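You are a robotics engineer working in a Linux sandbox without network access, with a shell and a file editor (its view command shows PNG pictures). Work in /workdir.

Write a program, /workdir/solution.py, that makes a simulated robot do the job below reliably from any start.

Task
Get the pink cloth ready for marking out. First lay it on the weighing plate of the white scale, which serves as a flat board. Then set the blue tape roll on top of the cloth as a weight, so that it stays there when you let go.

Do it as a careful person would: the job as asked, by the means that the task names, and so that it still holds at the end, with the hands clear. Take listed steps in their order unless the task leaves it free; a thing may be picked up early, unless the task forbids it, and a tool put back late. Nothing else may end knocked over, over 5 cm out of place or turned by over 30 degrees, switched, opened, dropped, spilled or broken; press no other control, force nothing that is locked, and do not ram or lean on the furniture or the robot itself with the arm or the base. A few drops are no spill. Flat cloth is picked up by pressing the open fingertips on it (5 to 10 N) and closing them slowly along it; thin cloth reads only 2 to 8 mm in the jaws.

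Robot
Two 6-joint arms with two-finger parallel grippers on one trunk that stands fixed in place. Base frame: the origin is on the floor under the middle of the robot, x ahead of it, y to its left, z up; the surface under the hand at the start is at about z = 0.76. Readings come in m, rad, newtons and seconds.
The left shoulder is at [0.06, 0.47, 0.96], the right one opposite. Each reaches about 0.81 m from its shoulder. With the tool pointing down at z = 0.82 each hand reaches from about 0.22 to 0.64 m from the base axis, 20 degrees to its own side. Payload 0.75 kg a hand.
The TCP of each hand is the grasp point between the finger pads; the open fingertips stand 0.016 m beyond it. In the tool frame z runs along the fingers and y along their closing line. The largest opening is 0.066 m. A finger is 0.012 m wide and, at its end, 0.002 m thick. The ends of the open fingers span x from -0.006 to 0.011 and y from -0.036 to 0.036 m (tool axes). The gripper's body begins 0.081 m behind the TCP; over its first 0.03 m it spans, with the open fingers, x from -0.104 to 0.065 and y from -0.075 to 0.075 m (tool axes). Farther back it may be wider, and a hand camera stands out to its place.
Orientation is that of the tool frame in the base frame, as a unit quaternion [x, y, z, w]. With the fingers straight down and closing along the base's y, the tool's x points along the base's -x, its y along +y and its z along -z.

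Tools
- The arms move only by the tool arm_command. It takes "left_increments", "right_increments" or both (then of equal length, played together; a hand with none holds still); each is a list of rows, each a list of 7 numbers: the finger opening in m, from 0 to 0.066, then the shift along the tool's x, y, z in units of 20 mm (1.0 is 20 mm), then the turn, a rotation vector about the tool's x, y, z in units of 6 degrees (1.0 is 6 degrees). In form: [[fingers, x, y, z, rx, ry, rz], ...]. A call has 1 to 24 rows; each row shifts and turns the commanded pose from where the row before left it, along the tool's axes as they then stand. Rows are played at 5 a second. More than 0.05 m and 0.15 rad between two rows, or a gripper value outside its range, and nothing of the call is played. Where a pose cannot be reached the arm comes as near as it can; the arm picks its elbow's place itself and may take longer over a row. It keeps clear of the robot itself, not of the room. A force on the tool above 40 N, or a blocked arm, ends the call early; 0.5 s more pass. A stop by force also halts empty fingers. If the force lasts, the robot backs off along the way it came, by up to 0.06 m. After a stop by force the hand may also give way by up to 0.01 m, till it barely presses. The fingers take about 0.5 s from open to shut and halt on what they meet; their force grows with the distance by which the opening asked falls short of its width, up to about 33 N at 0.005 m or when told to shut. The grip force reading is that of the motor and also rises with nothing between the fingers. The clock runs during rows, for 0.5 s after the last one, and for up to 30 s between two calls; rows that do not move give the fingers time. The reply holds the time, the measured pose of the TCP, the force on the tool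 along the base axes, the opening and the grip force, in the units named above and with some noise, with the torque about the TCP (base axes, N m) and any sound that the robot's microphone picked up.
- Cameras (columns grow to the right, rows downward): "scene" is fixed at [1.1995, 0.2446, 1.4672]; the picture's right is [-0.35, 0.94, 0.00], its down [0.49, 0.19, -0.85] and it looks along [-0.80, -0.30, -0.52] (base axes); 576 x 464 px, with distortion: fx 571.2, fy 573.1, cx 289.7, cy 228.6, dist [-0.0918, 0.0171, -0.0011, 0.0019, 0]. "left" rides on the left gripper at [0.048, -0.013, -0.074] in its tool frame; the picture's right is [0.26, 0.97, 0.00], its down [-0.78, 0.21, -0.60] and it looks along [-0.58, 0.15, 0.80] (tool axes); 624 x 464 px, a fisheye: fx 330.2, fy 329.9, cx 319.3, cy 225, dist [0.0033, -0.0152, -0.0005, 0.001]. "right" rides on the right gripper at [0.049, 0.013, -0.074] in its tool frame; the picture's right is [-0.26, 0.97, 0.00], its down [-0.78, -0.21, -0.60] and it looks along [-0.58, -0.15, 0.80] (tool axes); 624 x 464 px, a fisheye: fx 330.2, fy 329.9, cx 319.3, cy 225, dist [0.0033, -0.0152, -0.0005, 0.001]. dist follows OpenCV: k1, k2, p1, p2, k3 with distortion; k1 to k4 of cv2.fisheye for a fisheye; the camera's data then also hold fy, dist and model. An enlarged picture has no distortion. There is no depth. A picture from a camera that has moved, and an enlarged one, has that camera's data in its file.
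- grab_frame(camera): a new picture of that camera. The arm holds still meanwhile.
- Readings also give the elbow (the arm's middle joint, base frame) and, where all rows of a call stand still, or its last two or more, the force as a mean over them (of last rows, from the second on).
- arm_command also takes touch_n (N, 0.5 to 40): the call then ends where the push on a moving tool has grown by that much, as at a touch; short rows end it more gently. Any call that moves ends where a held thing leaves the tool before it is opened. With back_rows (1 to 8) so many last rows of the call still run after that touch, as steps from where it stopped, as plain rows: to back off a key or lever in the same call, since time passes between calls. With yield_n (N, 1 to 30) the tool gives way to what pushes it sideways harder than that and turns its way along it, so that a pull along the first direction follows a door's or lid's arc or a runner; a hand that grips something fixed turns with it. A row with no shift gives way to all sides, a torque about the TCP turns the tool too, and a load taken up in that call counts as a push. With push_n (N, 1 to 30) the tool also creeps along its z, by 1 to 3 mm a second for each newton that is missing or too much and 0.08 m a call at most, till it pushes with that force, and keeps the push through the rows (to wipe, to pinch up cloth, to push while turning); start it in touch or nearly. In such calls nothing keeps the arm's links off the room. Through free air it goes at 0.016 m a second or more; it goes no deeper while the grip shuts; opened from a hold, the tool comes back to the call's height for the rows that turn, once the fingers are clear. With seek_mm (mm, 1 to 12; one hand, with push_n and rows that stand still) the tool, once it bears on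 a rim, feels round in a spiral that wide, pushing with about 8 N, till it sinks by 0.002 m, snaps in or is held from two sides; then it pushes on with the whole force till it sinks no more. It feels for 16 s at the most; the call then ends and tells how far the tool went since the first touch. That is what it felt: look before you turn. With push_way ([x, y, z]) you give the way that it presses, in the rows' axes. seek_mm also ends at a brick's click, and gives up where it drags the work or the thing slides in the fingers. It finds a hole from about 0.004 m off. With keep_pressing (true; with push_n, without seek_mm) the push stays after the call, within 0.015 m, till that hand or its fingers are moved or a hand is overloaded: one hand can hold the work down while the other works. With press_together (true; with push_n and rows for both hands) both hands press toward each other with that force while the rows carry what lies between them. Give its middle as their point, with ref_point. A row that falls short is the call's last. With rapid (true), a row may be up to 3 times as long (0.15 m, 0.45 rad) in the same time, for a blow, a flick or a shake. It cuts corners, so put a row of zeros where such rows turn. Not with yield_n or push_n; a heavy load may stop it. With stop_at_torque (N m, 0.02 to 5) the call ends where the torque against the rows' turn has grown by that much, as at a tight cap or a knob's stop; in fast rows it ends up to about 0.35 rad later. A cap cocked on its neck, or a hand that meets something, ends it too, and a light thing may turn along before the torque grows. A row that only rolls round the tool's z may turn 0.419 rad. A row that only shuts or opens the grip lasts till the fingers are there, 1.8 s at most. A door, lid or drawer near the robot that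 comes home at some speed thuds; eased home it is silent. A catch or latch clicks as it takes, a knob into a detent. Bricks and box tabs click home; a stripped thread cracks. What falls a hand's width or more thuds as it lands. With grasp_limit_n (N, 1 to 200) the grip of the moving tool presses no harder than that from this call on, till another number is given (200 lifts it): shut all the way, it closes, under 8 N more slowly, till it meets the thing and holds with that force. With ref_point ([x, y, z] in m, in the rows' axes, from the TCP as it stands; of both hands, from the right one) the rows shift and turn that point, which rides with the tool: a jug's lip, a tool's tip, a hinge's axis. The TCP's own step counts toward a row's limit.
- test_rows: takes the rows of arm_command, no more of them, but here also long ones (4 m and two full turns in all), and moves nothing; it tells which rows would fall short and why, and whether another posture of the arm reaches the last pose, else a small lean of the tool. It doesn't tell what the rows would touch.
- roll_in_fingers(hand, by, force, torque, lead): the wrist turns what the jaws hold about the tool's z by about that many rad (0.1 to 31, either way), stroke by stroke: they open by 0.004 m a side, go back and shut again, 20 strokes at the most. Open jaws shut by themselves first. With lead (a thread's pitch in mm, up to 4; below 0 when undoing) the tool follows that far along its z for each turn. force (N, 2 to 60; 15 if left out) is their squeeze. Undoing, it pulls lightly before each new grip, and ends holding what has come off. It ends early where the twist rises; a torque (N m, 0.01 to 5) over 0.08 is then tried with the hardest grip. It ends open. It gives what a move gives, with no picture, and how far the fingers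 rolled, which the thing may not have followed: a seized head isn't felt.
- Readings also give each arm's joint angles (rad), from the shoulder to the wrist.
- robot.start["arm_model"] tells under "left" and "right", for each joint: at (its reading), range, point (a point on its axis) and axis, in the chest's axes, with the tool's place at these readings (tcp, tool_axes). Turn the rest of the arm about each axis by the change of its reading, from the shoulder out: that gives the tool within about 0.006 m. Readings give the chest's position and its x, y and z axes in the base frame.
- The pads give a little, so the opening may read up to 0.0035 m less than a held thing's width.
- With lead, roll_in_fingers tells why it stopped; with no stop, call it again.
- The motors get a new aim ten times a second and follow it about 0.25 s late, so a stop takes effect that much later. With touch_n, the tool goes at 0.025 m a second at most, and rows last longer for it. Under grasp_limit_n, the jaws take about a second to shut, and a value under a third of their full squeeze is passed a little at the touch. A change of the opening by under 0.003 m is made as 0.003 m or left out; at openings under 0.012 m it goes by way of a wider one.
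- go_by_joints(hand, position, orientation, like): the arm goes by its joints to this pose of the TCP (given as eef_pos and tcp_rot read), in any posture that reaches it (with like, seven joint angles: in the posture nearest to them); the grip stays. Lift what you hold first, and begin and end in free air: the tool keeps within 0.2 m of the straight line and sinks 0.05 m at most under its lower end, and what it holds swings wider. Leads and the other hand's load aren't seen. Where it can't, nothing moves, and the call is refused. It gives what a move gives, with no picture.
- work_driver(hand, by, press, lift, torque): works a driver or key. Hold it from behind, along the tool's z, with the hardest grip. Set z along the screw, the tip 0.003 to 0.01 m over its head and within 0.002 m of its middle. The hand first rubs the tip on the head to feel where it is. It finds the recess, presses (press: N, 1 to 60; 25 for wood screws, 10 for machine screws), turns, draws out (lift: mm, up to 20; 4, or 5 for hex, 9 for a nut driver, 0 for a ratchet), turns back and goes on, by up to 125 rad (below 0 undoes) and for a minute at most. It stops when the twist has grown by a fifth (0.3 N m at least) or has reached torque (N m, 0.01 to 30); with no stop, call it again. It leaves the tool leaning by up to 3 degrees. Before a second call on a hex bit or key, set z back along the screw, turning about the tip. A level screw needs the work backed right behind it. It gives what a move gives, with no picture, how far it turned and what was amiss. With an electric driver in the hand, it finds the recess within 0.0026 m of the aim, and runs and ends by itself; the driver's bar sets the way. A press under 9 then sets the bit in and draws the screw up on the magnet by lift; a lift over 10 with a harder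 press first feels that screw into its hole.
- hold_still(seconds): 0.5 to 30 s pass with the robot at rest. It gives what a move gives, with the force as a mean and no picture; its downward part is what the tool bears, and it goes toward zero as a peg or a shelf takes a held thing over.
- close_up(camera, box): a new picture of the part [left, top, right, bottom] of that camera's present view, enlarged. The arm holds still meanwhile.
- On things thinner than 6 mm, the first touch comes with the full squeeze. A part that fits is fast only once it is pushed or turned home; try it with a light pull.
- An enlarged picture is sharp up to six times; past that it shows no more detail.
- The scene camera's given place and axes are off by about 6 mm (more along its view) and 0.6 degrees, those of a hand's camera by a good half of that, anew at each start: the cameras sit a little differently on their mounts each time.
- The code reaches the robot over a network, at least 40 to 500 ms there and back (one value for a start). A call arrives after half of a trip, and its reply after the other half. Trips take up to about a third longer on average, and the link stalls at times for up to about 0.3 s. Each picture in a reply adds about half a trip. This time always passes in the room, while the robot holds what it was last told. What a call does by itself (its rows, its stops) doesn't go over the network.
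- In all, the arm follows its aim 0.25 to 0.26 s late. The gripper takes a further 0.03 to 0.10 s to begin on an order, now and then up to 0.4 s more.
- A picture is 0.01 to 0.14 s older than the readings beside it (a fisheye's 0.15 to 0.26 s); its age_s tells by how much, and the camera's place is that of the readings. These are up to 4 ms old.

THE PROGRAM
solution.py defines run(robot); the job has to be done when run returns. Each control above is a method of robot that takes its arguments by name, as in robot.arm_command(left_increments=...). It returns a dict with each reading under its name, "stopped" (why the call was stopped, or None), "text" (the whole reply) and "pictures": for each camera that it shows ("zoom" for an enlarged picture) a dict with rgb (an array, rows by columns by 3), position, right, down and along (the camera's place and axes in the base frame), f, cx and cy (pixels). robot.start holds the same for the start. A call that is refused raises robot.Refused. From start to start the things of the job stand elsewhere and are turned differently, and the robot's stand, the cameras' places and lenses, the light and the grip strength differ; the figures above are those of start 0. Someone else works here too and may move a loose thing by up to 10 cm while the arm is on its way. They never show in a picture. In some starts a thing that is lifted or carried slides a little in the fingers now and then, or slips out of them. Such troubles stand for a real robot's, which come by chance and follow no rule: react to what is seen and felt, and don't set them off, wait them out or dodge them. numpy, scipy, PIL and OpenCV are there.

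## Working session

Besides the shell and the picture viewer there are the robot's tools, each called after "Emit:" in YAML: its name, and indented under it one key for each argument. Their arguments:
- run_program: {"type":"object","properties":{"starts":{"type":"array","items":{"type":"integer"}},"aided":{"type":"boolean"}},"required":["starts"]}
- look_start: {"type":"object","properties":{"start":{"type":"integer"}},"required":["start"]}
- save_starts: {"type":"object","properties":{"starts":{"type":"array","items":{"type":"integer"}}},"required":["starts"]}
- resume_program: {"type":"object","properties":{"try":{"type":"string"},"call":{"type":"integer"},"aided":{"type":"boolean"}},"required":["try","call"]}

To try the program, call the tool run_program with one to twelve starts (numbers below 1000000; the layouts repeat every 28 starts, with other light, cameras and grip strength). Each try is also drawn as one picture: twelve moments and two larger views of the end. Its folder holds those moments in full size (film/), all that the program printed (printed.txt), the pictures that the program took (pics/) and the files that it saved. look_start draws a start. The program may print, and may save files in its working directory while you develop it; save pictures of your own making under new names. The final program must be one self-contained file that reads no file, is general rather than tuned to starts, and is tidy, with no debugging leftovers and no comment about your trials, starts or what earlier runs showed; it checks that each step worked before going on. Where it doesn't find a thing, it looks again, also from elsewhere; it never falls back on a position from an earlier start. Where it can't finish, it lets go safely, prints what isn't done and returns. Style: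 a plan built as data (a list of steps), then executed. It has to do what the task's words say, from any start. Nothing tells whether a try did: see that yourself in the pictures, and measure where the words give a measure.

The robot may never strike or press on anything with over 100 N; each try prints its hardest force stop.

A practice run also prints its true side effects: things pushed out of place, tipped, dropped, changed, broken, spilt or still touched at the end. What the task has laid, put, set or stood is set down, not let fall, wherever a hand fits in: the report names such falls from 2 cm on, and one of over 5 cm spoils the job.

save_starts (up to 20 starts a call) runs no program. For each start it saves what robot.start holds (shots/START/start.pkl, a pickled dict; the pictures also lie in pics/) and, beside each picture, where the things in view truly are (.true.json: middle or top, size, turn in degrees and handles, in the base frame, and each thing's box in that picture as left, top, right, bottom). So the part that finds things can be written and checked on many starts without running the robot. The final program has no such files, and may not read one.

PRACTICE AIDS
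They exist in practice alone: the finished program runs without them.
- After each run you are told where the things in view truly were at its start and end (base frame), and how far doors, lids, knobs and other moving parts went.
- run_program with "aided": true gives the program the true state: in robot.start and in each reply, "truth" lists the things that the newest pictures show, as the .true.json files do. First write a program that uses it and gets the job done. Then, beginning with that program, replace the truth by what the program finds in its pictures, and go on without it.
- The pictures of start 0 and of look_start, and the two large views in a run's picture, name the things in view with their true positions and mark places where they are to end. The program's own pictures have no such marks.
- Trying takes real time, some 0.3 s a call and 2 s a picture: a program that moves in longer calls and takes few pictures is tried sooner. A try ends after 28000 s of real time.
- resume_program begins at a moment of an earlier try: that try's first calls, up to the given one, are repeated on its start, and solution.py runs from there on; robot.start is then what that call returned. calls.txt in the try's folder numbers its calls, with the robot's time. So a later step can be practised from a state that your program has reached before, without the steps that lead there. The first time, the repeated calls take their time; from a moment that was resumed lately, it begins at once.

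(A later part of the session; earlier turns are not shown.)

Emit:
run_program:
  starts: [49,117,53,54,59,52,83,48]
  aided: true

```text
start 49: the program ran to its end; ended at 363 s after 229 calls; force stops 0; side effects: none; picture: runs/016_start49/film.png
truly, at the start (base frame, m): pink cloth middle [0.481, -0.001, 0.778], its own corners [[0.476, 0.005, 0.761], [0.501, -0.019, 0.761], [0.494, 0.005, 0.761], [0.465, 0.012, 0.761]], 31% lying open; kitchen scale pan top [0.418, 0.206, 0.778], turned -90.0 degrees; masking tape middle [0.338, -0.046, 0.772], turned 63.0 degrees; kitchen scale tare button middle [0.314, 0.151, 0.779], slid to -0.0 (shut 0.0, open 0.002); kitchen scale middle [0.4, 0.206, 0.769], turned -90.0 degrees; fan shell middle [0.401, -0.314, 0.797], turned 31.0 degrees; fan shell middle [0.492, -0.298, 0.809], turned -67.0 degrees; foam tray middle [0.425, -0.325, 0.785], turned -88.0 degrees; fan shell middle [0.529, -0.303, 0.824], turned -71.0 degrees; small button middle [0.304, -0.478, 0.785], turned -121.0 degrees; socket lead middle [0.388, 0.606, 0.783], turned to -80.0 degrees (shut 0.0, open 105.0); small button middle [0.325, -0.484, 0.787], turned 100.0 degrees; small button middle [0.345, -0.482, 0.782], turned 15.0 degrees; small button middle [0.327, -0.482, 0.783], turned 53.0 degrees; small button middle [0.312, -0.482, 0.784], turned -106.0 degrees; small button middle [0.317, -0.483, 0.782], turned 1.0 degrees
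truly, at the end (base frame, m): pink cloth middle [0.41, 0.204, 0.783], its own corners [[0.408, 0.218, 0.779], [0.497, 0.174, 0.782], [0.405, 0.205, 0.78], [0.355, 0.236, 0.779]], 52% lying open; kitchen scale pan top [0.418, 0.206, 0.778], turned -90.0 degrees; masking tape middle [0.415, 0.214, 0.793], turned 40.0 degrees; fan shell middle [0.401, -0.314, 0.797], turned 31.0 degrees; small button middle [0.304, -0.478, 0.785], turned -121.0 degrees; small button middle [0.325, -0.484, 0.787], turned 100.0 degrees; small button middle [0.312, -0.482, 0.784], turned -106.0 degrees; small button middle [0.327, -0.482, 0.783], turned 53.0 degrees; small button middle [0.317, -0.483, 0.782], turned 1.0 degrees; small button middle [0.342, -0.493, 0.789], turned -38.0 degrees; small button middle [0.345, -0.482, 0.782], turned 15.0 degrees; small button middle [0.298, -0.49, 0.784], turned -44.0 degrees; small button middle [0.302, -0.486, 0.78], turned -13.0 degrees; small button middle [0.336, -0.485, 0.781], turned -62.0 degrees; foam tray middle [0.425, -0.325, 0.785], turned -88.0 degrees; small button middle [0.353, -0.488, 0.782], turned 32.0 degrees
truly, parts that move: kitchen scale tare button slides from 0 (shut) to 2 (open) mm: -0 at the start, -0 to -0 on the way, -0 at the end; socket lead turns from 0 (shut) to 105 (open) degrees: -80 at the start, -80 to -80 on the way, -80 at the end; socket lead turns from 0 (shut) to 105 (open) degrees: -80 at the start, -80 to -80 on the way, -80 at the end; socket lead turns from 0 (shut) to 105 (open) degrees: -80 at the start, -80 to -80 on the way, -80 at the end
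Working so that the cloth lies on the weighing plate.
Working so that the tape roll rests on the cloth.
Working so that the tape roll is out of the cloth's way.
Working so that the cloth lies on the weighing plate.
Working so that the tape roll rests on the cloth.
Done: the cloth lies on the plate with the tape roll on it.

start 117: the program ran to its end; ended at 339 s after 226 calls; force stops 0; side effects: none; picture: runs/016_start117/film.png
truly, at the start (base frame, m): pink cloth middle [0.431, -0.001, 0.778], its own corners [[0.426, 0.005, 0.761], [0.451, -0.019, 0.761], [0.444, 0.005, 0.761], [0.415, 0.012, 0.761]], 31% lying open; kitchen scale pan top [0.345, 0.19, 0.778], turned -90.0 degrees; masking tape middle [0.257, -0.111, 0.772], turned -8.0 degrees; kitchen scale tare button middle [0.241, 0.135, 0.779], slid to -0.0 (shut 0.0, open 0.002); kitchen scale middle [0.327, 0.19, 0.769], turned -90.0 degrees; fan shell middle [0.35, -0.314, 0.797], turned 31.0 degrees; fan shell middle [0.442, -0.298, 0.809], turned -67.0 degrees; fan shell middle [0.479, -0.303, 0.824], turned -71.0 degrees; foam tray middle [0.375, -0.325, 0.785], turned -88.0 degrees
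truly, at the end (base frame, m): pink cloth middle [0.34, 0.192, 0.782], its own corners [[0.337, 0.197, 0.78], [0.433, 0.167, 0.779], [0.333, 0.18, 0.78], [0.322, 0.201, 0.779]], 40% lying open; kitchen scale pan top [0.345, 0.19, 0.778], turned -90.0 degrees; masking tape middle [0.345, 0.202, 0.794], turned 28.0 degrees; fan shell middle [0.35, -0.314, 0.797], turned 31.0 degrees; foam tray middle [0.375, -0.325, 0.785], turned -88.0 degrees; small button middle [0.275, -0.484, 0.787], turned 100.0 degrees; small button middle [0.295, -0.483, 0.782], turned 15.0 degrees; small button middle [0.292, -0.493, 0.789], turned -38.0 degrees; fan shell middle [0.442, -0.298, 0.809], turned -67.0 degrees; small button middle [0.277, -0.482, 0.783], turned 53.0 degrees; small button middle [0.253, -0.478, 0.785], turned -121.0 degrees; small button middle [0.262, -0.482, 0.784], turned -106.0 degrees; small button middle [0.285, -0.485, 0.781], turned -62.0 degrees; small button middle [0.267, -0.483, 0.782], turned 1.0 degrees; small button middle [0.303, -0.488, 0.782], turned 32.0 degrees; fan shell middle [0.479, -0.303, 0.824], turned -71.0 degrees
truly, parts that move: kitchen scale tare button slides from 0 (shut) to 2 (open) mm: -0 at the start, -0 to -0 on the way, -0 at the end; socket lead turns from 0 (shut) to 105 (open) degrees: -80 at the start, -80 to -80 on the way, -80 at the end; socket lead turns from 0 (shut) to 105 (open) degrees: -80 at the start, -80 to -80 on the way, -80 at the end
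Working so that the cloth lies on the weighing plate.
Working so that the tape roll rests on the cloth.
Working so that the tape roll is out of the cloth's way.
Working so that the cloth lies on the weighing plate.
Working so that the tape roll rests on the cloth.
Done: the cloth lies on the plate with the tape roll on it.

start 53: the program ran to its end; ended at 211 s after 156 calls; force stops 2, the hardest at 40 N; side effects: none; picture: runs/016_start53/film.png
truly, at the start (base frame, m): pink cloth middle [0.481, -0.151, 0.778], its own corners [[0.476, -0.145, 0.761], [0.501, -0.169, 0.761], [0.494, -0.145, 0.761], [0.465, -0.138, 0.761]], 31% lying open; kitchen scale pan top [0.418, 0.024, 0.778], turned -90.0 degrees; masking tape middle [0.326, -0.153, 0.772], turned 79.0 degrees; kitchen scale middle [0.4, 0.024, 0.769], turned -90.0 degrees; kitchen scale tare button middle [0.314, -0.031, 0.779], slid to -0.0 (shut 0.0, open 0.002); fan shell middle [0.4, -0.464, 0.797], turned 31.0 degrees; fan shell middle [0.492, -0.448, 0.809], turned -67.0 degrees; fan shell middle [0.529, -0.453, 0.824], turned -71.0 degrees; foam tray middle [0.425, -0.475, 0.785], turned -88.0 degrees; socket lead middle [0.388, 0.456, 0.783], turned to -80.0 degrees (shut 0.0, open 105.0); small button middle [0.41, 0.448, 0.768], turned 4.0 degrees; wired fan shell middle [0.39, 0.46, 0.777], turned 4.0 degrees
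truly, at the end (base frame, m): pink cloth middle [0.418, 0.028, 0.782], its own corners [[0.419, -0.001, 0.779], [0.435, 0.018, 0.779], [0.49, 0.112, 0.786], [0.408, 0.025, 0.779]], 52% lying open; kitchen scale pan top [0.418, 0.024, 0.778], turned -90.0 degrees; masking tape middle [0.424, 0.028, 0.794], turned 58.0 degrees; fan shell middle [0.4, -0.464, 0.797], turned 31.0 degrees; socket lead middle [0.388, 0.456, 0.783], turned to -80.0 degrees (shut 0.0, open 105.0); wired fan shell middle [0.39, 0.46, 0.777], turned 4.0 degrees; small button middle [0.41, 0.448, 0.768], turned 4.0 degrees; passed tote middle [0.385, 0.49, 0.79], turned -92.0 degrees; charging socket middle [0.414, 0.462, 0.77], turned 4.0 degrees; foam tray middle [0.425, -0.475, 0.785], turned -88.0 degrees; fan shell middle [0.492, -0.448, 0.809], turned -67.0 degrees; socket lead middle [0.388, 0.534, 0.783], turned to -80.0 degrees (shut 0.0, open 105.0); fan shell middle [0.529, -0.453, 0.824], turned -71.0 degrees; wired fan shell middle [0.39, 0.535, 0.777], turned -2.0 degrees; small button middle [0.409, 0.521, 0.768], turned -2.0 degrees; charging socket middle [0.414, 0.534, 0.77], turned -2.0 degrees
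truly, parts that move: kitchen scale tare button slides from 0 (shut) to 2 (open) mm: -0 at the start, -0 to -0 on the way, -0 at the end; socket lead turns from 0 (shut) to 105 (open) degrees: -80 at the start, -80 to -0 on the way, -80 at the end; socket lead turns from 0 (shut) to 105 (open) degrees: -80 at the start, -80 to -80 on the way, -80 at the end; socket lead turns from 0 (shut) to 105 (open) degrees: -80 at the start, -80 to -80 on the way, -80 at the end; socket lead turns from 0 (shut) to 105 (open) degrees: -0 at the start, -0 to -0 on the way, -0 at the end
Working so that the cloth lies on the weighing plate.
Setback: stopped in row 13 (right hand): the force on the tool passed its limit at 40 N (the readings are from after the stop); the commanded pose is now the measured one
Working so that the cloth lies on the weighing plate.
Working so that the tape roll rests on the cloth.
Setback: stopped in row 4 (right hand): the force on the tool passed its limit at 40 N (the readings are from after the stop); the commanded pose is now the measured one
Working so that the tape roll rests on the cloth.
Done: the cloth lies on the plate with the tape roll on it.

start 54: the program ran to its end; ended at 151 s after 108 calls; force stops 0; side effects: none; picture: runs/016_start54/film.png
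truly, at the start (base frame, m): pink cloth middle [0.481, -0.001, 0.778], its own corners [[0.476, 0.005, 0.761], [0.501, -0.019, 0.761], [0.494, 0.005, 0.761], [0.465, 0.012, 0.761]], 31% lying open; kitchen scale pan top [0.385, 0.19, 0.778], turned -90.0 degrees; masking tape middle [0.323, -0.009, 0.772], turned -26.0 degrees; kitchen scale middle [0.367, 0.19, 0.769], turned -90.0 degrees; kitchen scale tare button middle [0.281, 0.135, 0.779], slid to -0.0 (shut 0.0, open 0.002); fan shell middle [0.4, -0.314, 0.797], turned 31.0 degrees; fan shell middle [0.492, -0.298, 0.809], turned -67.0 degrees; foam tray middle [0.425, -0.325, 0.785], turned -88.0 degrees; fan shell middle [0.529, -0.303, 0.824], turned -71.0 degrees; socket lead middle [0.388, 0.606, 0.783], turned to -80.0 degrees (shut 0.0, open 105.0); wired fan shell middle [0.39, 0.61, 0.777], turned 4.0 degrees; small button middle [0.303, -0.478, 0.785], turned -121.0 degrees
truly, at the end (base frame, m): pink cloth middle [0.378, 0.183, 0.784], its own corners [[0.374, 0.192, 0.794], [0.405, 0.152, 0.779], [0.372, 0.19, 0.79], [0.357, 0.21, 0.779]], 32% lying open; kitchen scale pan top [0.385, 0.19, 0.778], turned -90.0 degrees; masking tape middle [0.371, 0.205, 0.794], turned -22.0 degrees; fan shell middle [0.4, -0.314, 0.797], turned 31.0 degrees; small button middle [0.303, -0.478, 0.785], turned -121.0 degrees; small button middle [0.325, -0.484, 0.787], turned 100.0 degrees; small button middle [0.312, -0.482, 0.784], turned -106.0 degrees; small button middle [0.317, -0.483, 0.782], turned 1.0 degrees; foam tray middle [0.425, -0.325, 0.785], turned -88.0 degrees; small button middle [0.298, -0.49, 0.784], turned -44.0 degrees; small button middle [0.342, -0.493, 0.789], turned -38.0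 degrees; small button middle [0.345, -0.483, 0.782], turned 15.0 degrees; small button middle [0.302, -0.486, 0.78], turned -13.0 degrees; small button middle [0.335, -0.485, 0.781], turned -62.0 degrees; small button middle [0.317, -0.497, 0.782], turned -127.0 degrees; small button middle [0.353, -0.488, 0.782], turned 32.0 degrees
truly, parts that move: kitchen scale tare button slides from 0 (shut) to 2 (open) mm: -0 at the start, -0 to -0 on the way, -0 at the end; socket lead turns from 0 (shut) to 105 (open) degrees: -80 at the start, -80 to -80 on the way, -80 at the end; socket lead turns from 0 (shut) to 105 (open) degrees: -80 at the start, -80 to -80 on the way, -80 at the end; socket lead turns from 0 (shut) to 105 (open) degrees: -80 at the start, -80 to -80 on the way, -80 at the end
Working so that the cloth lies on the weighing plate.
Working so that the tape roll rests on the cloth.
Done: the cloth lies on the plate with the tape roll on it.

start 59: the program ran to its end; ended at 260 s after 210 calls; force stops 0; side effects: none; picture: runs/016_start59/film.png
truly, at the start (base frame, m): pink cloth middle [0.431, -0.001, 0.778], its own corners [[0.426, 0.005, 0.761], [0.451, -0.019, 0.761], [0.444, 0.005, 0.761], [0.415, 0.012, 0.761]], 31% lying open; kitchen scale pan top [0.331, 0.19, 0.778], turned -90.0 degrees; masking tape middle [0.288, -0.056, 0.772], turned -53.0 degrees; kitchen scale middle [0.313, 0.19, 0.769], turned -90.0 degrees; kitchen scale tare button middle [0.227, 0.135, 0.779], slid to -0.0 (shut 0.0, open 0.002); fan shell middle [0.442, -0.298, 0.809], turned -67.0 degrees; fan shell middle [0.479, -0.303, 0.824], turned -71.0 degrees; fan shell middle [0.35, -0.314, 0.797], turned 31.0 degrees; foam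 tray middle [0.375, -0.325, 0.785], turned -88.0 degrees
truly, at the end (base frame, m): pink cloth middle [0.31, 0.19, 0.782], its own corners [[0.318, 0.195, 0.782], [0.392, 0.105, 0.781], [0.301, 0.19, 0.779], [0.284, 0.212, 0.779]], 50% lying open; kitchen scale pan top [0.331, 0.19, 0.778], turned -90.0 degrees; masking tape middle [0.315, 0.197, 0.794], turned -26.0 degrees; fan shell middle [0.35, -0.314, 0.797], turned 31.0 degrees; foam tray middle [0.375, -0.325, 0.785], turned -88.0 degrees; small button middle [0.275, -0.484, 0.787], turned 100.0 degrees; small button middle [0.292, -0.493, 0.789], turned -38.0 degrees; small button middle [0.295, -0.483, 0.782], turned 15.0 degrees; fan shell middle [0.442, -0.298, 0.809], turned -67.0 degrees; small button middle [0.277, -0.482, 0.783], turned 53.0 degrees; small button middle [0.253, -0.478, 0.785], turned -121.0 degrees; small button middle [0.262, -0.482, 0.784], turned -106.0 degrees; small button middle [0.285, -0.485, 0.781], turned -62.0 degrees; small button middle [0.267, -0.483, 0.782], turned 1.0 degrees; small button middle [0.303, -0.488, 0.782], turned 32.0 degrees; fan shell middle [0.479, -0.303, 0.824], turned -71.0 degrees
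truly, parts that move: kitchen scale tare button slides from 0 (shut) to 2 (open) mm: -0 at the start, -0 to -0 on the way, -0 at the end; socket lead turns from 0 (shut) to 105 (open) degrees: -80 at the start, -80 to -80 on the way, -80 at the end; socket lead turns from 0 (shut) to 105 (open) degrees: -80 at the start, -80 to -80 on the way, -80 at the end
Working so that the cloth lies on the weighing plate.
Setback: test
Working so that the cloth lies on the weighing plate.
Working so that the tape roll rests on the cloth.
Setback: test
Working so that the tape roll rests on the cloth.
Done: the cloth lies on the plate with the tape roll on it.

start 52: the program ran to its end; ended at 191 s after 128 calls; force stops 0; side effects: none; picture: runs/016_start52/film.png
truly, at the start (base frame, m): pink cloth middle [0.431, -0.151, 0.778], its own corners [[0.426, -0.145, 0.761], [0.451, -0.169, 0.761], [0.444, -0.145, 0.761], [0.415, -0.138, 0.761]], 31% lying open; kitchen scale pan top [0.347, 0.04, 0.778], turned -90.0 degrees; masking tape middle [0.296, -0.213, 0.772], turned 154.0 degrees; kitchen scale middle [0.329, 0.04, 0.769], turned -90.0 degrees; kitchen scale tare button middle [0.243, -0.015, 0.779], slid to -0.0 (shut 0.0, open 0.002); fan shell middle [0.479, -0.453, 0.824], turned -71.0 degrees; fan shell middle [0.442, -0.448, 0.809], turned -67.0 degrees; fan shell middle [0.35, -0.464, 0.797], turned 31.0 degrees; foam tray middle [0.375, -0.475, 0.785], turned -88.0 degrees; small button middle [0.295, -0.633, 0.782], turned 15.0 degrees; small button middle [0.303, -0.638, 0.782], turned 32.0 degrees; small button middle [0.292, -0.643, 0.789], turned -38.0 degrees; small button middle [0.275, -0.634, 0.787], turned 100.0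 degrees; small button middle [0.277, -0.632, 0.783], turned 53.0 degrees; small button middle [0.285, -0.635, 0.781], turned -62.0 degrees; small button middle [0.306, -0.65, 0.782], turned 49.0 degrees
truly, at the end (base frame, m): pink cloth middle [0.356, 0.039, 0.783], its own corners [[0.353, 0.048, 0.79], [0.432, -0.018, 0.781], [0.381, 0.015, 0.779], [0.33, 0.055, 0.78]], 38% lying open; kitchen scale pan top [0.347, 0.04, 0.778], turned -90.0 degrees; masking tape middle [0.363, 0.036, 0.795], turned 125.0 degrees; fan shell middle [0.35, -0.464, 0.797], turned 31.0 degrees; wired fan shell middle [0.34, 0.46, 0.777], turned 4.0 degrees; fan shell middle [0.442, -0.448, 0.809], turned -67.0 degrees; passed tote middle [0.335, 0.49, 0.79], turned -92.0 degrees; foam tray middle [0.375, -0.475, 0.785], turned -88.0 degrees; fan shell middle [0.479, -0.453, 0.824], turned -71.0 degrees; wired fan shell middle [0.34, 0.535, 0.777], turned -2.0 degrees; small button middle [0.253, -0.628, 0.785], turned -121.0 degrees; small button middle [0.275, -0.634, 0.787], turned 100.0 degrees; small button middle [0.295, -0.633, 0.782], turned 15.0 degrees; small button middle [0.277, -0.632, 0.783], turned 53.0 degrees; small button middle [0.262, -0.632, 0.784], turned -106.0 degrees; small button middle [0.267, -0.633, 0.782], turned 1.0 degrees
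truly, parts that move: kitchen scale tare button slides from 0 (shut) to 2 (open) mm: -0 at the start, -0 to -0 on the way, -0 at the end; socket lead turns from 0 (shut) to 105 (open) degrees: -80 at the start, -80 to -80 on the way, -80 at the end; socket lead turns from 0 (shut) to 105 (open) degrees: -80 at the start, -80 to -80 on the way, -80 at the end
Working so that the cloth lies on the weighing plate.
Working so that the tape roll rests on the cloth.
Done: the cloth lies on the plate with the tape roll on it.

start 83: the program ran to its end; ended at 842 s after 662 calls; force stops 0; side effects: none; picture: runs/016_start83/film.png
truly, at the start (base frame, m): pink cloth middle [0.481, -0.101, 0.778], its own corners [[0.476, -0.095, 0.761], [0.501, -0.119, 0.761], [0.494, -0.095, 0.761], [0.465, -0.088, 0.761]], 31% lying open; kitchen scale pan top [0.395, 0.09, 0.778], turned -90.0 degrees; masking tape middle [0.318, -0.18, 0.772], turned -119.0 degrees; kitchen scale tare button middle [0.291, 0.035, 0.779], slid to -0.0 (shut 0.0, open 0.002); fan shell middle [0.401, -0.414, 0.797], turned 31.0 degrees; kitchen scale middle [0.377, 0.09, 0.769], turned -90.0 degrees; fan shell middle [0.492, -0.398, 0.809], turned -67.0 degrees; fan shell middle [0.529, -0.403, 0.824], turned -71.0 degrees; foam tray middle [0.425, -0.425, 0.785], turned -88.0 degrees; small button middle [0.325, -0.584, 0.787], turned 100.0 degrees; small button middle [0.345, -0.582, 0.782], turned 15.0 degrees; small button middle [0.304, -0.578, 0.785], turned -121.0 degrees; small button middle [0.327, -0.582, 0.783], turned 53.0 degrees; small button middle [0.312, -0.582, 0.784], turned -106.0 degrees; small button middle [0.336, -0.585, 0.781], turned -62.0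 degrees; small button middle [0.342, -0.593, 0.789], turned -38.0 degrees
truly, at the end (base frame, m): pink cloth middle [0.395, 0.094, 0.792], its own corners [[0.397, 0.09, 0.801], [0.386, 0.1, 0.779], [0.42, 0.155, 0.782], [0.388, 0.084, 0.791]], 28% lying open; kitchen scale pan top [0.395, 0.09, 0.778], turned -90.0 degrees; masking tape middle [0.295, -0.08, 0.772], turned -14.0 degrees; fan shell middle [0.401, -0.414, 0.797], turned 31.0 degrees; foam tray middle [0.425, -0.425, 0.785], turned -88.0 degrees; fan shell middle [0.492, -0.398, 0.809], turned -67.0 degrees; socket lead middle [0.388, 0.506, 0.783], turned to -80.0 degrees (shut 0.0, open 105.0); wired fan shell middle [0.39, 0.51, 0.777], turned 4.0 degrees; fan shell middle [0.529, -0.403, 0.824], turned -71.0 degrees; charging socket middle [0.413, 0.512, 0.77], turned 4.0 degrees; passed tote middle [0.385, 0.54, 0.79], turned -92.0 degrees; small button middle [0.304, -0.578, 0.785], turned -121.0 degrees; small button middle [0.325, -0.584, 0.787], turned 100.0 degrees; small button middle [0.312, -0.582, 0.784], turned -106.0 degrees; small button middle [0.327, -0.582, 0.783], turned 53.0 degrees; small button middle [0.317, -0.583, 0.782], turned 1.0 degrees
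truly, parts that move: kitchen scale tare button slides from 0 (shut) to 2 (open) mm: -0 at the start, -0 to -0 on the way, -0 at the end; socket lead turns from 0 (shut) to 105 (open) degrees: -80 at the start, -80 to -80 on the way, -80 at the end
Working so that the cloth lies on the weighing plate.
Working so that the cloth lies on the weighing plate.
Working so that the tape roll rests on the cloth.
Working so that the tape roll rests on the cloth.
Working so that the tape roll rests on the cloth.
Setback: a finger met something before it was astride the roll
Working so that the tape roll rests on the cloth.
Working so that the tape roll rests on the cloth.
Working so that the tape roll rests on the cloth.
Working so that the tape roll rests on the cloth.
Working so that the tape roll rests on the cloth.
Working so that the tape roll rests on the cloth.
Working so that the tape roll rests on the cloth.
Working so that the tape roll rests on the cloth.
Working so that the tape roll rests on the cloth.
Working so that the tape roll rests on the cloth.
Working so that the tape roll rests on the cloth.
Not done: the tape roll rests on the cloth.

start 48: the program ran to its end; ended at 261 s after 185 calls; force stops 1, the hardest at 40 N; side effects: none; picture: runs/016_start48/film.png
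truly, at the start (base frame, m): pink cloth middle [0.431, -0.051, 0.778], its own corners [[0.426, -0.045, 0.761], [0.451, -0.069, 0.761], [0.444, -0.045, 0.761], [0.415, -0.038, 0.761]], 31% lying open; kitchen scale pan top [0.344, 0.14, 0.778], turned -90.0 degrees; masking tape middle [0.256, -0.125, 0.772], turned 11.0 degrees; kitchen scale tare button middle [0.24, 0.085, 0.779], slid to -0.0 (shut 0.0, open 0.002); fan shell middle [0.351, -0.364, 0.797], turned 31.0 degrees; fan shell middle [0.442, -0.348, 0.809], turned -67.0 degrees; fan shell middle [0.479, -0.353, 0.824], turned -71.0 degrees; kitchen scale middle [0.326, 0.14, 0.769], turned -90.0 degrees; foam tray middle [0.375, -0.375, 0.785], turned -88.0 degrees; small button middle [0.295, -0.532, 0.782], turned 15.0 degrees; small button middle [0.254, -0.528, 0.785], turned -121.0 degrees; small button middle [0.275, -0.534, 0.787], turned 100.0 degrees; small button middle [0.277, -0.532, 0.783], turned 53.0 degrees; small button middle [0.262, -0.532, 0.784], turned -106.0 degrees; small button middle [0.286, -0.535, 0.781], turned -62.0 degrees; small button middle [0.267, -0.533, 0.782], turned 1.0 degrees
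truly, at the end (base frame, m): pink cloth middle [0.339, 0.145, 0.783], its own corners [[0.353, 0.147, 0.786], [0.351, 0.134, 0.782], [0.344, 0.158, 0.779], [0.343, 0.151, 0.779]], 34% lying open; kitchen scale pan top [0.344, 0.14, 0.778], turned -90.0 degrees; masking tape middle [0.342, 0.16, 0.794], turned -26.0 degrees; fan shell middle [0.351, -0.364, 0.797], turned 31.0 degrees; foam tray middle [0.375, -0.375, 0.785], turned -88.0 degrees; fan shell middle [0.442, -0.348, 0.809], turned -67.0 degrees; fan shell middle [0.479, -0.353, 0.824], turned -71.0 degrees; small button middle [0.275, -0.534, 0.787], turned 100.0 degrees; small button middle [0.254, -0.528, 0.785], turned -121.0 degrees; small button middle [0.295, -0.532, 0.782], turned 15.0 degrees; small button middle [0.277, -0.532, 0.783], turned 53.0 degrees; small button middle [0.262, -0.532, 0.784], turned -106.0 degrees; small button middle [0.292, -0.543, 0.789], turned -38.0 degrees; small button middle [0.286, -0.535, 0.781], turned -62.0 degrees; small button middle [0.267, -0.533, 0.782], turned 1.0 degrees; small button middle [0.303, -0.538, 0.782], turned 32.0 degrees
truly, parts that move: kitchen scale tare button slides from 0 (shut) to 2 (open) mm: -0 at the start, -0 to -0 on the way, -0 at the end; socket lead turns from 0 (shut) to 105 (open) degrees: -80 at the start, -80 to -80 on the way, -80 at the end; socket lead turns from 0 (shut) to 105 (open) degrees: -80 at the start, -80 to -80 on the way, -80 at the end; socket lead turns from 0 (shut) to 105 (open) degrees: -80 at the start, -80 to -80 on the way, -80 at the end
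Working so that the cloth lies on the weighing plate.
Working so that the cloth lies on the weighing plate.
Working so that the tape roll rests on the cloth.
Working so that the tape roll rests on the cloth.
Done: the cloth lies on the plate with the tape roll on it.
```

```bash
cd /workdir && grep -B14 -A3 "Setback: stopped" runs/016_start53/trace.txt | cut -c1-135; grep -B3 -A2 "stopped" runs/016_start48/trace.txt | cut -c1-150; grep -B2 -A6 -m1 "^  follow_scale" runs/016_start54/trace.txt | cut -c1-135; grep -n "see scene scale" runs/016_start54/trace.txt | cut -c1-70; head -32 runs/016_start52/trace.txt | cut -c1-135
```

```text
  carry          t=51.6 r p=[0.4243 0.0841 0.8458] lag=[ 1.5 -4.5 -3.5] F=[-14.2, -21.0, 1.2] w=0.0048 
  carry          t=52.4 r p=[0.4257 0.0868 0.8549] lag=[ 2.9 -1.8  0.6] F=[-12.8, -20.3, 0.9] w=0.0048 
    see scene scale - [0. 0. 0.] [0. 0. 0.]
  lay_cloth      t=54.5 r p=[0.4232 0.0842 0.8063] lag=[  0.4  -4.4 -14.5] F=[6.2, 9.2, 0.1] w=0.0048 
  lay_cloth      t=55.2 r p=[0.4262 0.0909 0.8249] lag=[ 3.8 -2.1  4.6] F=[-16.2, -27.2, 3.3] w=0.0048 
  lay_cloth      t=56.2 r p=[0.4261 0.0929 0.8321] lag=[ 3.7 -0.1 11.8] F=[-0.7, -0.9, 8.3] w=0.0198 
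  lay_cloth      t=57.2 r p=[0.426  0.0929 0.8321] lag=[ 3.6 -0.1 11.8] F=[-17.5, -27.7, 4.9] w=0.0347 
  lay_cloth      t=58.2 r p=[0.426  0.093  0.8323] lag=[ 3.6  0.  12. ] F=[-12.1, -19.9, 5.1] w=0.0499 
  lay_cloth      t=59.0 r p=[0.4259 0.0931 0.8323] lag=[ 3.5  0.1 12. ] F=[-8.4, -15.2, 6.9] w=0.0658 
  lay_cloth      t=60.6 r p=[0.4239 0.0894 0.8556] lag=[  1.5  -3.6 -52.4] F=[-0.8, -0.8, 1.0] w=0.0658 
  lay_cloth      t=61.6 r p=[0.4221 0.0873 0.8491] lag=[  -0.3   -5.7 -123.3] F=[1.3, 0.5, -4.8] w=0.0658 
  lay_cloth      t=62.8 r p=[0.4198 0.0841 0.8581] lag=[  -2.6   -8.9 -185.2] F=[1.3, 1.2, -8.6] w=0.0658 
  lay_cloth      t=63.8 r p=[0.419  0.0828 0.8672] lag=[  -3.4  -10.2 -238. ] F=[1.7, 1.3, -8.4] w=0.0658 
  survey         t=66.9 r p=[0.4305 0.1019 0.8034] lag=[   8.1    8.9 -116.6] F=[-9.9, -16.0, -0.3] w=0.0658 stopped in row 13 (right h
>>> Setback: stopped in row 13 (right hand): the force on the tool passed its limit at 40 N (the readings are from after the stop); the
  survey         t=69.7 r p=[0.4287 0.0983 0.8954] lag=[ -1.8  -3.6 -24.6] F=[0.5, 1.0, -1.4] w=0.0658 
  survey         t=70.7 r p=[0.4282 0.097  0.8899] lag=[ -2.3  -4.9 -54.7] F=[1.8, 0.7, -6.6] w=0.0658 
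  survey         t=71.8 r p=[0.4268 0.0959 0.901 ] lag=[ -3.7  -6.  -73.7] F=[3.2, 2.1, -9.2] w=0.0658 
--
    see scene roll [ -1.3 -24.6] s=0.95 z=0.785 sl=[-0.1 -0.1] [-0.  0. -0.] [ 0. -0. -0.]
  survey         t=127.7 l p=[0.3506 0.0929 1.0026] lag=[-0.6  4.4  2.6] F=[-11.3, 15.4, -6.9] w=0.066 
    see left scale [ 2.3 -0.2] s=1.43 [0. 0. 2.] [-4.2  1.2  0.1]
    see left cloth [2.8 1.4] s=1.00 [-2. -6.  1.] [-4.9  1.1  3.5]
SURVEY scale [ 4.2 -6.2] s=1.43 | cloth [2.8 1.4] s=1.00 | roll [ 3.8 -8.8] s=0.95 z=0.785 sl=[-0.1 -0.1]
  est cloth-plate [ 7. 15.] roll-cloth [ -99. -194.]
  TRUE cloth-plate [ 8.  7. 10.] open 0.43 roll-cloth [-100. -184.  -16.] tilt 0 corners [[81.0, 42.0, 4.0], [-5.0, 84.0, 4.0], [-53.0,
>>> Working so that the tape roll rests on the cloth.
  reach_for      t=132.4 l p=[0.3011 0.3577 0.9967] lag=[ 1.1 -2.3 -3.3] F=[11.3, -5.5, 1.7] w=0.066 
  reach_for      t=134.2 r p=[ 0.34   -0.223   0.8649] lag=[ -8.7 -11.5 -55.1] F=[-8.3, -7.2, 3.2] w=0.0547 
  reach_for      t=136.2 r p=[ 0.3514 -0.2082  0.8066] lag=[  2.7   3.3 -39.4] F=[-2.0, -4.1, 28.2] w=0.0547 
    see right roll [-0.3 -1.3] s=0.61 z=0.785 sl=[0. 0.] [ 0.  0. -7.] [-2.1  0.9 -0. ]
GRIP right [20. 49. 26.] 0.047 1.4 roll [-0.3 -1.3] s=0.61 z=0.785 sl=[0. 0.]
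  grip_roll      t=139.0 r p=[ 0.3666 -0.1866  0.8075] lag=[  2.3  -5.3 -19.6] F=[9.7, 10.8, -0.7] w=0.0547 stopped in row 4 (right han
>>> Setback: stopped in row 4 (right hand): the force on the tool passed its limit at 40 N (the readings are from after the stop); the 
  grip_roll      t=142.0 r p=[ 0.3616 -0.1939  0.9071] lag=[ -5.   -7.3 -12.9] F=[2.2, -0.1, -10.9] w=0.0547 
  grip_roll      t=143.0 r p=[ 0.3622 -0.1932  0.9208] lag=[ -4.4  -6.6 -12.1] F=[1.0, 0.7, -10.2] w=0.0547 
  survey         t=145.0 r p=[ 0.2987 -0.3612  0.9937] lag=[-1.3 -1.2 -6.3] F=[4.6, 3.7, -5.5] w=0.0547 
  draw_cloth_free t=39.5 r p=[ 0.4318 -0.0489  0.8091] lag=[ -3.6  -4.7 -23.6] F=[-1.0, -1.0, -8.9] w=0.0041 
  draw_cloth_free t=41.8 r p=[ 0.415  -0.0564  0.8099] lag=[  9.6 -12.2 -22.8] F=[25.0, 18.7, -11.7] w=0.0043 
  draw_cloth_free t=43.1 r p=[ 0.4103 -0.0589  0.8098] lag=[ 14.9 -14.7 -22.9] F=[29.5, 20.4, -12.8] w=0.0043 
  draw_cloth_free t=44.6 r p=[ 0.4044 -0.0602  0.8126] lag=[ 19.  -16.  -20.1] F=[-9.1, -9.4, 1.5] w=0.0041 stopped in row 3 (right hand): the force o
  draw_cloth_free t=47.3 r p=[ 0.3771 -0.0453  0.8167] lag=[  1.7  -1.1 -16. ] F=[13.6, 16.0, -7.6] w=0.0041 
  draw_cloth_free t=48.6 r p=[ 0.367  -0.0473  0.816 ] lag=[  1.6  -3.1 -16.7] F=[13.8, 18.2, -5.1] w=0.0041 
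  carry          t=57.0 l p=[0.3836 0.2616 0.8528] lag=[-1.2 -2.  -3.3] F=[11.1, -8.7, -4.5] w=0.0038 
    see scene scale [-1.1  6.9] s=1.27 [ 0. -0. -0.] [ 0.  0. -0.]
  follow_scale   t=59.2 l p=[0.3812 0.2313 0.8578] lag=[-2.9  3.6  3.2] F=[-9.1, 7.7, 3.1] w=0.0038 
  follow_scale   t=60.6 l p=[0.3819 0.1979 0.8507] lag=[-2.9  4.2  2.6] F=[-9.0, 9.0, 3.7] w=0.0038 
  lay_cloth      t=61.9 l p=[0.3861 0.1931 0.8277] lag=[ 1.3 -0.6  6.4] F=[-0.1, 2.9, 5.7] w=0.0038 
  lay_cloth      t=63.7 l p=[0.3869 0.1913 0.8085] lag=[ 3.4 -3.1  8.6] F=[3.9, -3.4, 6.0] w=0.0038 
  lay_cloth      t=65.6 l p=[0.3854 0.1911 0.8082] lag=[ 1.9 -3.3  8.3] F=[-1.9, -0.2, -1.4] w=0.0197 
  lay_cloth      t=66.8 l p=[0.3862 0.1912 0.8082] lag=[ 2.7 -3.2  8.3] F=[2.2, -1.9, 0.8] w=0.0348 
  lay_cloth      t=67.7 l p=[0.386  0.191  0.8082] lag=[ 2.5 -3.4  8.3] F=[-2.0, 0.1, 0.7] w=0.0499 
4:    see scene scale [-1.1  6.8] s=1.60 [ 0. -0. -0.] [ 0.  0. -0.]
45:    see scene scale [-1.1  6.9] s=1.27 [ 0. -0. -0.] [ 0.  0. -0.]
57:    see scene scale [-1.   6.8] s=1.83 [ 0.  0. -0.] [0. 0. 0.]
95:    see scene scale [-1.1  6.9] s=1.40 [ 0.  0. -0.] [0. 0. 0.]
116:    see scene scale [-1.1  6.9] s=1.85 [ 0.  0. -0.] [0. 0. 0.]
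MODE parking
  survey         t=3.0 l p=[0.3012 0.3576 0.9977] lag=[ 1.2 -2.4 -2.3] F=[12.1, -7.0, 1.5] w=0.066 
  survey         t=4.4 r p=[ 0.3035 -0.3604  0.9991] lag=[ 3.5 -0.4 -0.9] F=[10.7, 4.4, 4.4] w=0.066 
    see scene scale - [0. 0. 0.] [0. 0. 0.]
    see scene cloth - [0. 0. 0.] [0. 0. 0.]
    see scene roll - [0. 0. 0.] [0. 0. 0.]
  survey         t=8.3 l p=[0.2972 0.6158 0.994 ] lag=[-2.8 -4.2 -6. ] F=[-9.9, -7.1, -4.5] w=0.066 
  survey         t=10.6 r p=[ 0.2973 -0.6151  0.9991] lag=[-2.7  4.9 -0.9] F=[-9.5, 5.6, -3.5] w=0.066 
    see scene scale - [0. 0. 0.] [0. 0. 0.]
    see scene cloth - [0. 0. 0.] [0. 0. 0.]
    see scene roll - [0. 0. 0.] [0. 0. 0.]
  survey         t=16.0 l p=[0.1997 0.1841 1.0025] lag=[-0.3  4.1  2.5] F=[-4.8, 12.6, -5.2] w=0.066 
  survey         t=19.8 r p=[ 0.2004 -0.1829  0.999 ] lag=[ 0.4 -2.9 -1. ] F=[-4.9, -11.3, -5.5] w=0.066 
    see scene scale - [0. 0. 0.] [0. 0. 0.]
    see scene cloth - [0. 0. 0.] [0. 0. 0.]
    see scene roll - [0. 0. 0.] [0. 0. 0.]
  survey         t=23.2 r p=[ 0.3024 -0.3564  0.9991] lag=[ 2.4  3.6 -0.9] F=[10.8, 5.1, 2.4] w=0.066 
  survey         t=25.0 l p=[0.355  0.1635 1.0034] lag=[-3.2  0.5  3.4] F=[-12.6, 13.0, -6.3] w=0.066 
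    see left scale [-1.3  1.4] s=1.33 [-0.  0. -1.] [-0.1 -0.5  0. ]
    see left cloth - [-0.  0. -1.] [-0.1 -0.5  0. ]
    see left roll - [-0.  0. -1.] [-0.1 -0.5  0. ]
  survey         t=29.7 l p=[0.3028 0.3566 0.9991] lag=[ 2.8 -3.4 -0.9] F=[12.5, -6.8, 1.8] w=0.066 
  survey         t=31.6 r p=[ 0.3388 -0.1665  1.0007] lag=[-0.7 -2.2  0.7] F=[-9.9, -11.2, -6.0] w=0.066 
    see right cloth [-9.5  3.7] s=1.00 [0. 0. 0.] [0. 0. 0.]
    see right roll [-8.6  3.8] s=0.51 z=0.785 sl=[-0. -0.] [0. 0. 2.] [-0.4 -0.3 -0. ]
  survey         t=35.1 r p=[ 0.2543 -0.3309  0.9995] lag=[ 3.3  3.8 -0.5] F=[8.6, 7.0, 2.4] w=0.066 
    see right roll [-5.1  0.7] s=0.80 z=0.785 sl=[0.  0.1] [-0.  0.  5.] [-1.8 -0.4  0. ]
  survey         t=37.6 r p=[ 0.2948 -0.3589  1.0008] lag=[-5.2  1.1  0.8] F=[-8.2, -3.7, -3.3] w=0.066 
  survey         t=40.2 l p=[0.3123 0.0938 1.0045] lag=[-0.2  2.9  4.5] F=[-10.4, 16.6, -5.5] w=0.066 
    see left scale [0.7 1.2] s=1.63 [-0.  0. -2.] [ 0.  -0.6 -0. ]
SURVEY scale [-0.1  1.3] s=1.63 | cloth [-8.4  3.6] s=1.00 | roll [-4.   0.6] s=0.80 z=0.785 sl=[0.  0.1]
  est cloth-plate [  76. -188.] roll-cloth [-131.  -65.]
```

```bash
cd /workdir && ls runs/016_start53; sed -n 36,62p runs/016_start53/calls.txt | cut -c1-260; awk '/t=66.9/{f=1} f' runs/016_start53/trace.txt | head -24 | cut -c1-130; grep -rl "short" runs/*/printed.txt | head
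```

```text
calls.txt
film
film.png
log.pkl
pics
printed.txt
solution.py
trace.txt
36 50.4 s arm_command
37 51.6 s arm_command
38 52.4 s arm_command
39 52.5 s grab_frame
40 54.5 s arm_command
41 55.2 s arm_command
42 56.2 s arm_command
43 57.2 s arm_command
44 58.2 s arm_command
45 59.0 s arm_command
46 60.6 s arm_command
47 61.6 s arm_command
48 62.8 s arm_command
49 63.8 s arm_command
50 66.9 s arm_command
51 69.7 s arm_command
52 70.7 s arm_command
53 71.8 s arm_command
54 72.8 s arm_command
55 77.1 s arm_command
56 77.2 s grab_frame
57 80.6 s arm_command
58 81.7 s hold_still
59 81.8 s grab_frame
60 84.1 s arm_command
61 85.3 s arm_command
62 86.4 s hold_still
  survey         t=66.9 r p=[0.4305 0.1019 0.8034] lag=[   8.1    8.9 -116.6] F=[-9.9, -16.0, -0.3] w=0.0658 stopped in row 13 (ri
>>> Setback: stopped in row 13 (right hand): the force on the tool passed its limit at 40 N (the readings are from after the stop)
  survey         t=69.7 r p=[0.4287 0.0983 0.8954] lag=[ -1.8  -3.6 -24.6] F=[0.5, 1.0, -1.4] w=0.0658 
  survey         t=70.7 r p=[0.4282 0.097  0.8899] lag=[ -2.3  -4.9 -54.7] F=[1.8, 0.7, -6.6] w=0.0658 
  survey         t=71.8 r p=[0.4268 0.0959 0.901 ] lag=[ -3.7  -6.  -73.7] F=[3.2, 2.1, -9.2] w=0.0658 
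  survey         t=72.8 r p=[0.4258 0.0948 0.9121] lag=[ -4.7  -7.1 -81.6] F=[1.9, 1.7, -7.8] w=0.0658 
  survey         t=77.1 r p=[ 0.2975 -0.3646  0.9338] lag=[ -2.5  -4.6 -66.2] F=[11.2, 6.0, -2.3] w=0.0658 
    see scene scale [ -0.8 -22.3] s=1.42 [-0. -0. -0.] [ 0. -0.  0.]
    see scene cloth [  7.9 -23.8] s=1.00 [-0. -0. -0.] [ 0. -0.  0.]
    see scene roll [ -1.3 -24.6] s=0.96 z=0.785 sl=[-0.1 -0.1] [-0.  0. -0.] [ 0. -0. -0.]
  survey         t=80.6 l p=[0.35   0.0908 1.0022] lag=[-1.1  2.4  2.2] F=[-11.6, 15.8, -6.2] w=0.066 
    see left scale [ 2.  -0.4] s=1.42 [0. 0. 2.] [-4.1  1.3 -0.1]
    see left cloth [-2.2 -9.4] s=1.00 [-2. -6.  1.] [-4.9  1.2  3.4]
SURVEY scale [ 4.1 -6.6] s=1.42 | cloth [-2.2 -9.4] s=1.00 | roll [ 3.6 -8.9] s=0.96 z=0.785 sl=[-0.1 -0.1]
  est cloth-plate [17. 80.] roll-cloth [-109. -260.]
  TRUE cloth-plate [23. 83.  7.] open 0.3 roll-cloth [-115. -260.  -13.] tilt 0 corners [[83.0, 98.0, 1.0], [35.0, 145.0, 5.0], [-
>>> Working so that the cloth lies on the weighing plate.
  reach_for      t=84.1 l p=[0.3944 0.1374 0.9077] lag=[ -3.3  -0.6 -12.3] F=[13.0, -13.1, -3.4] w=0.066 
  reach_for      t=85.3 l p=[0.3963 0.1365 0.9003] lag=[-1.4 -1.5  4.6] F=[2.8, -4.5, 4.2] w=0.066 
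    see left cloth [-9.2 11.9] s=1.00 [0. 0. 0.] [0. 0. 0.]
GRIP left [ 14. -45. -51.] 0 0.6 cloth [-4.3 -3. ] s=1.00
  pinch_cloth    t=88.4 l p=[0.4329 0.1055 0.8655] lag=[-2.4  0.2  4.3] F=[-12.6, 11.8, -0.3] w=0.066 
  pinch_cloth    t=89.8 l p=[0.4359 0.103  0.8373] lag=[ 0.6 -2.3  8.1] F=[1.3, -2.6, 5.1] w=0.066 
  pinch_cloth    t=91.4 l p=[0.4353 0.105  0.8124] lag=[ 0.5 -2.7  6.3] F=[1.2, -1.9, 5.6] w=0.066 
```

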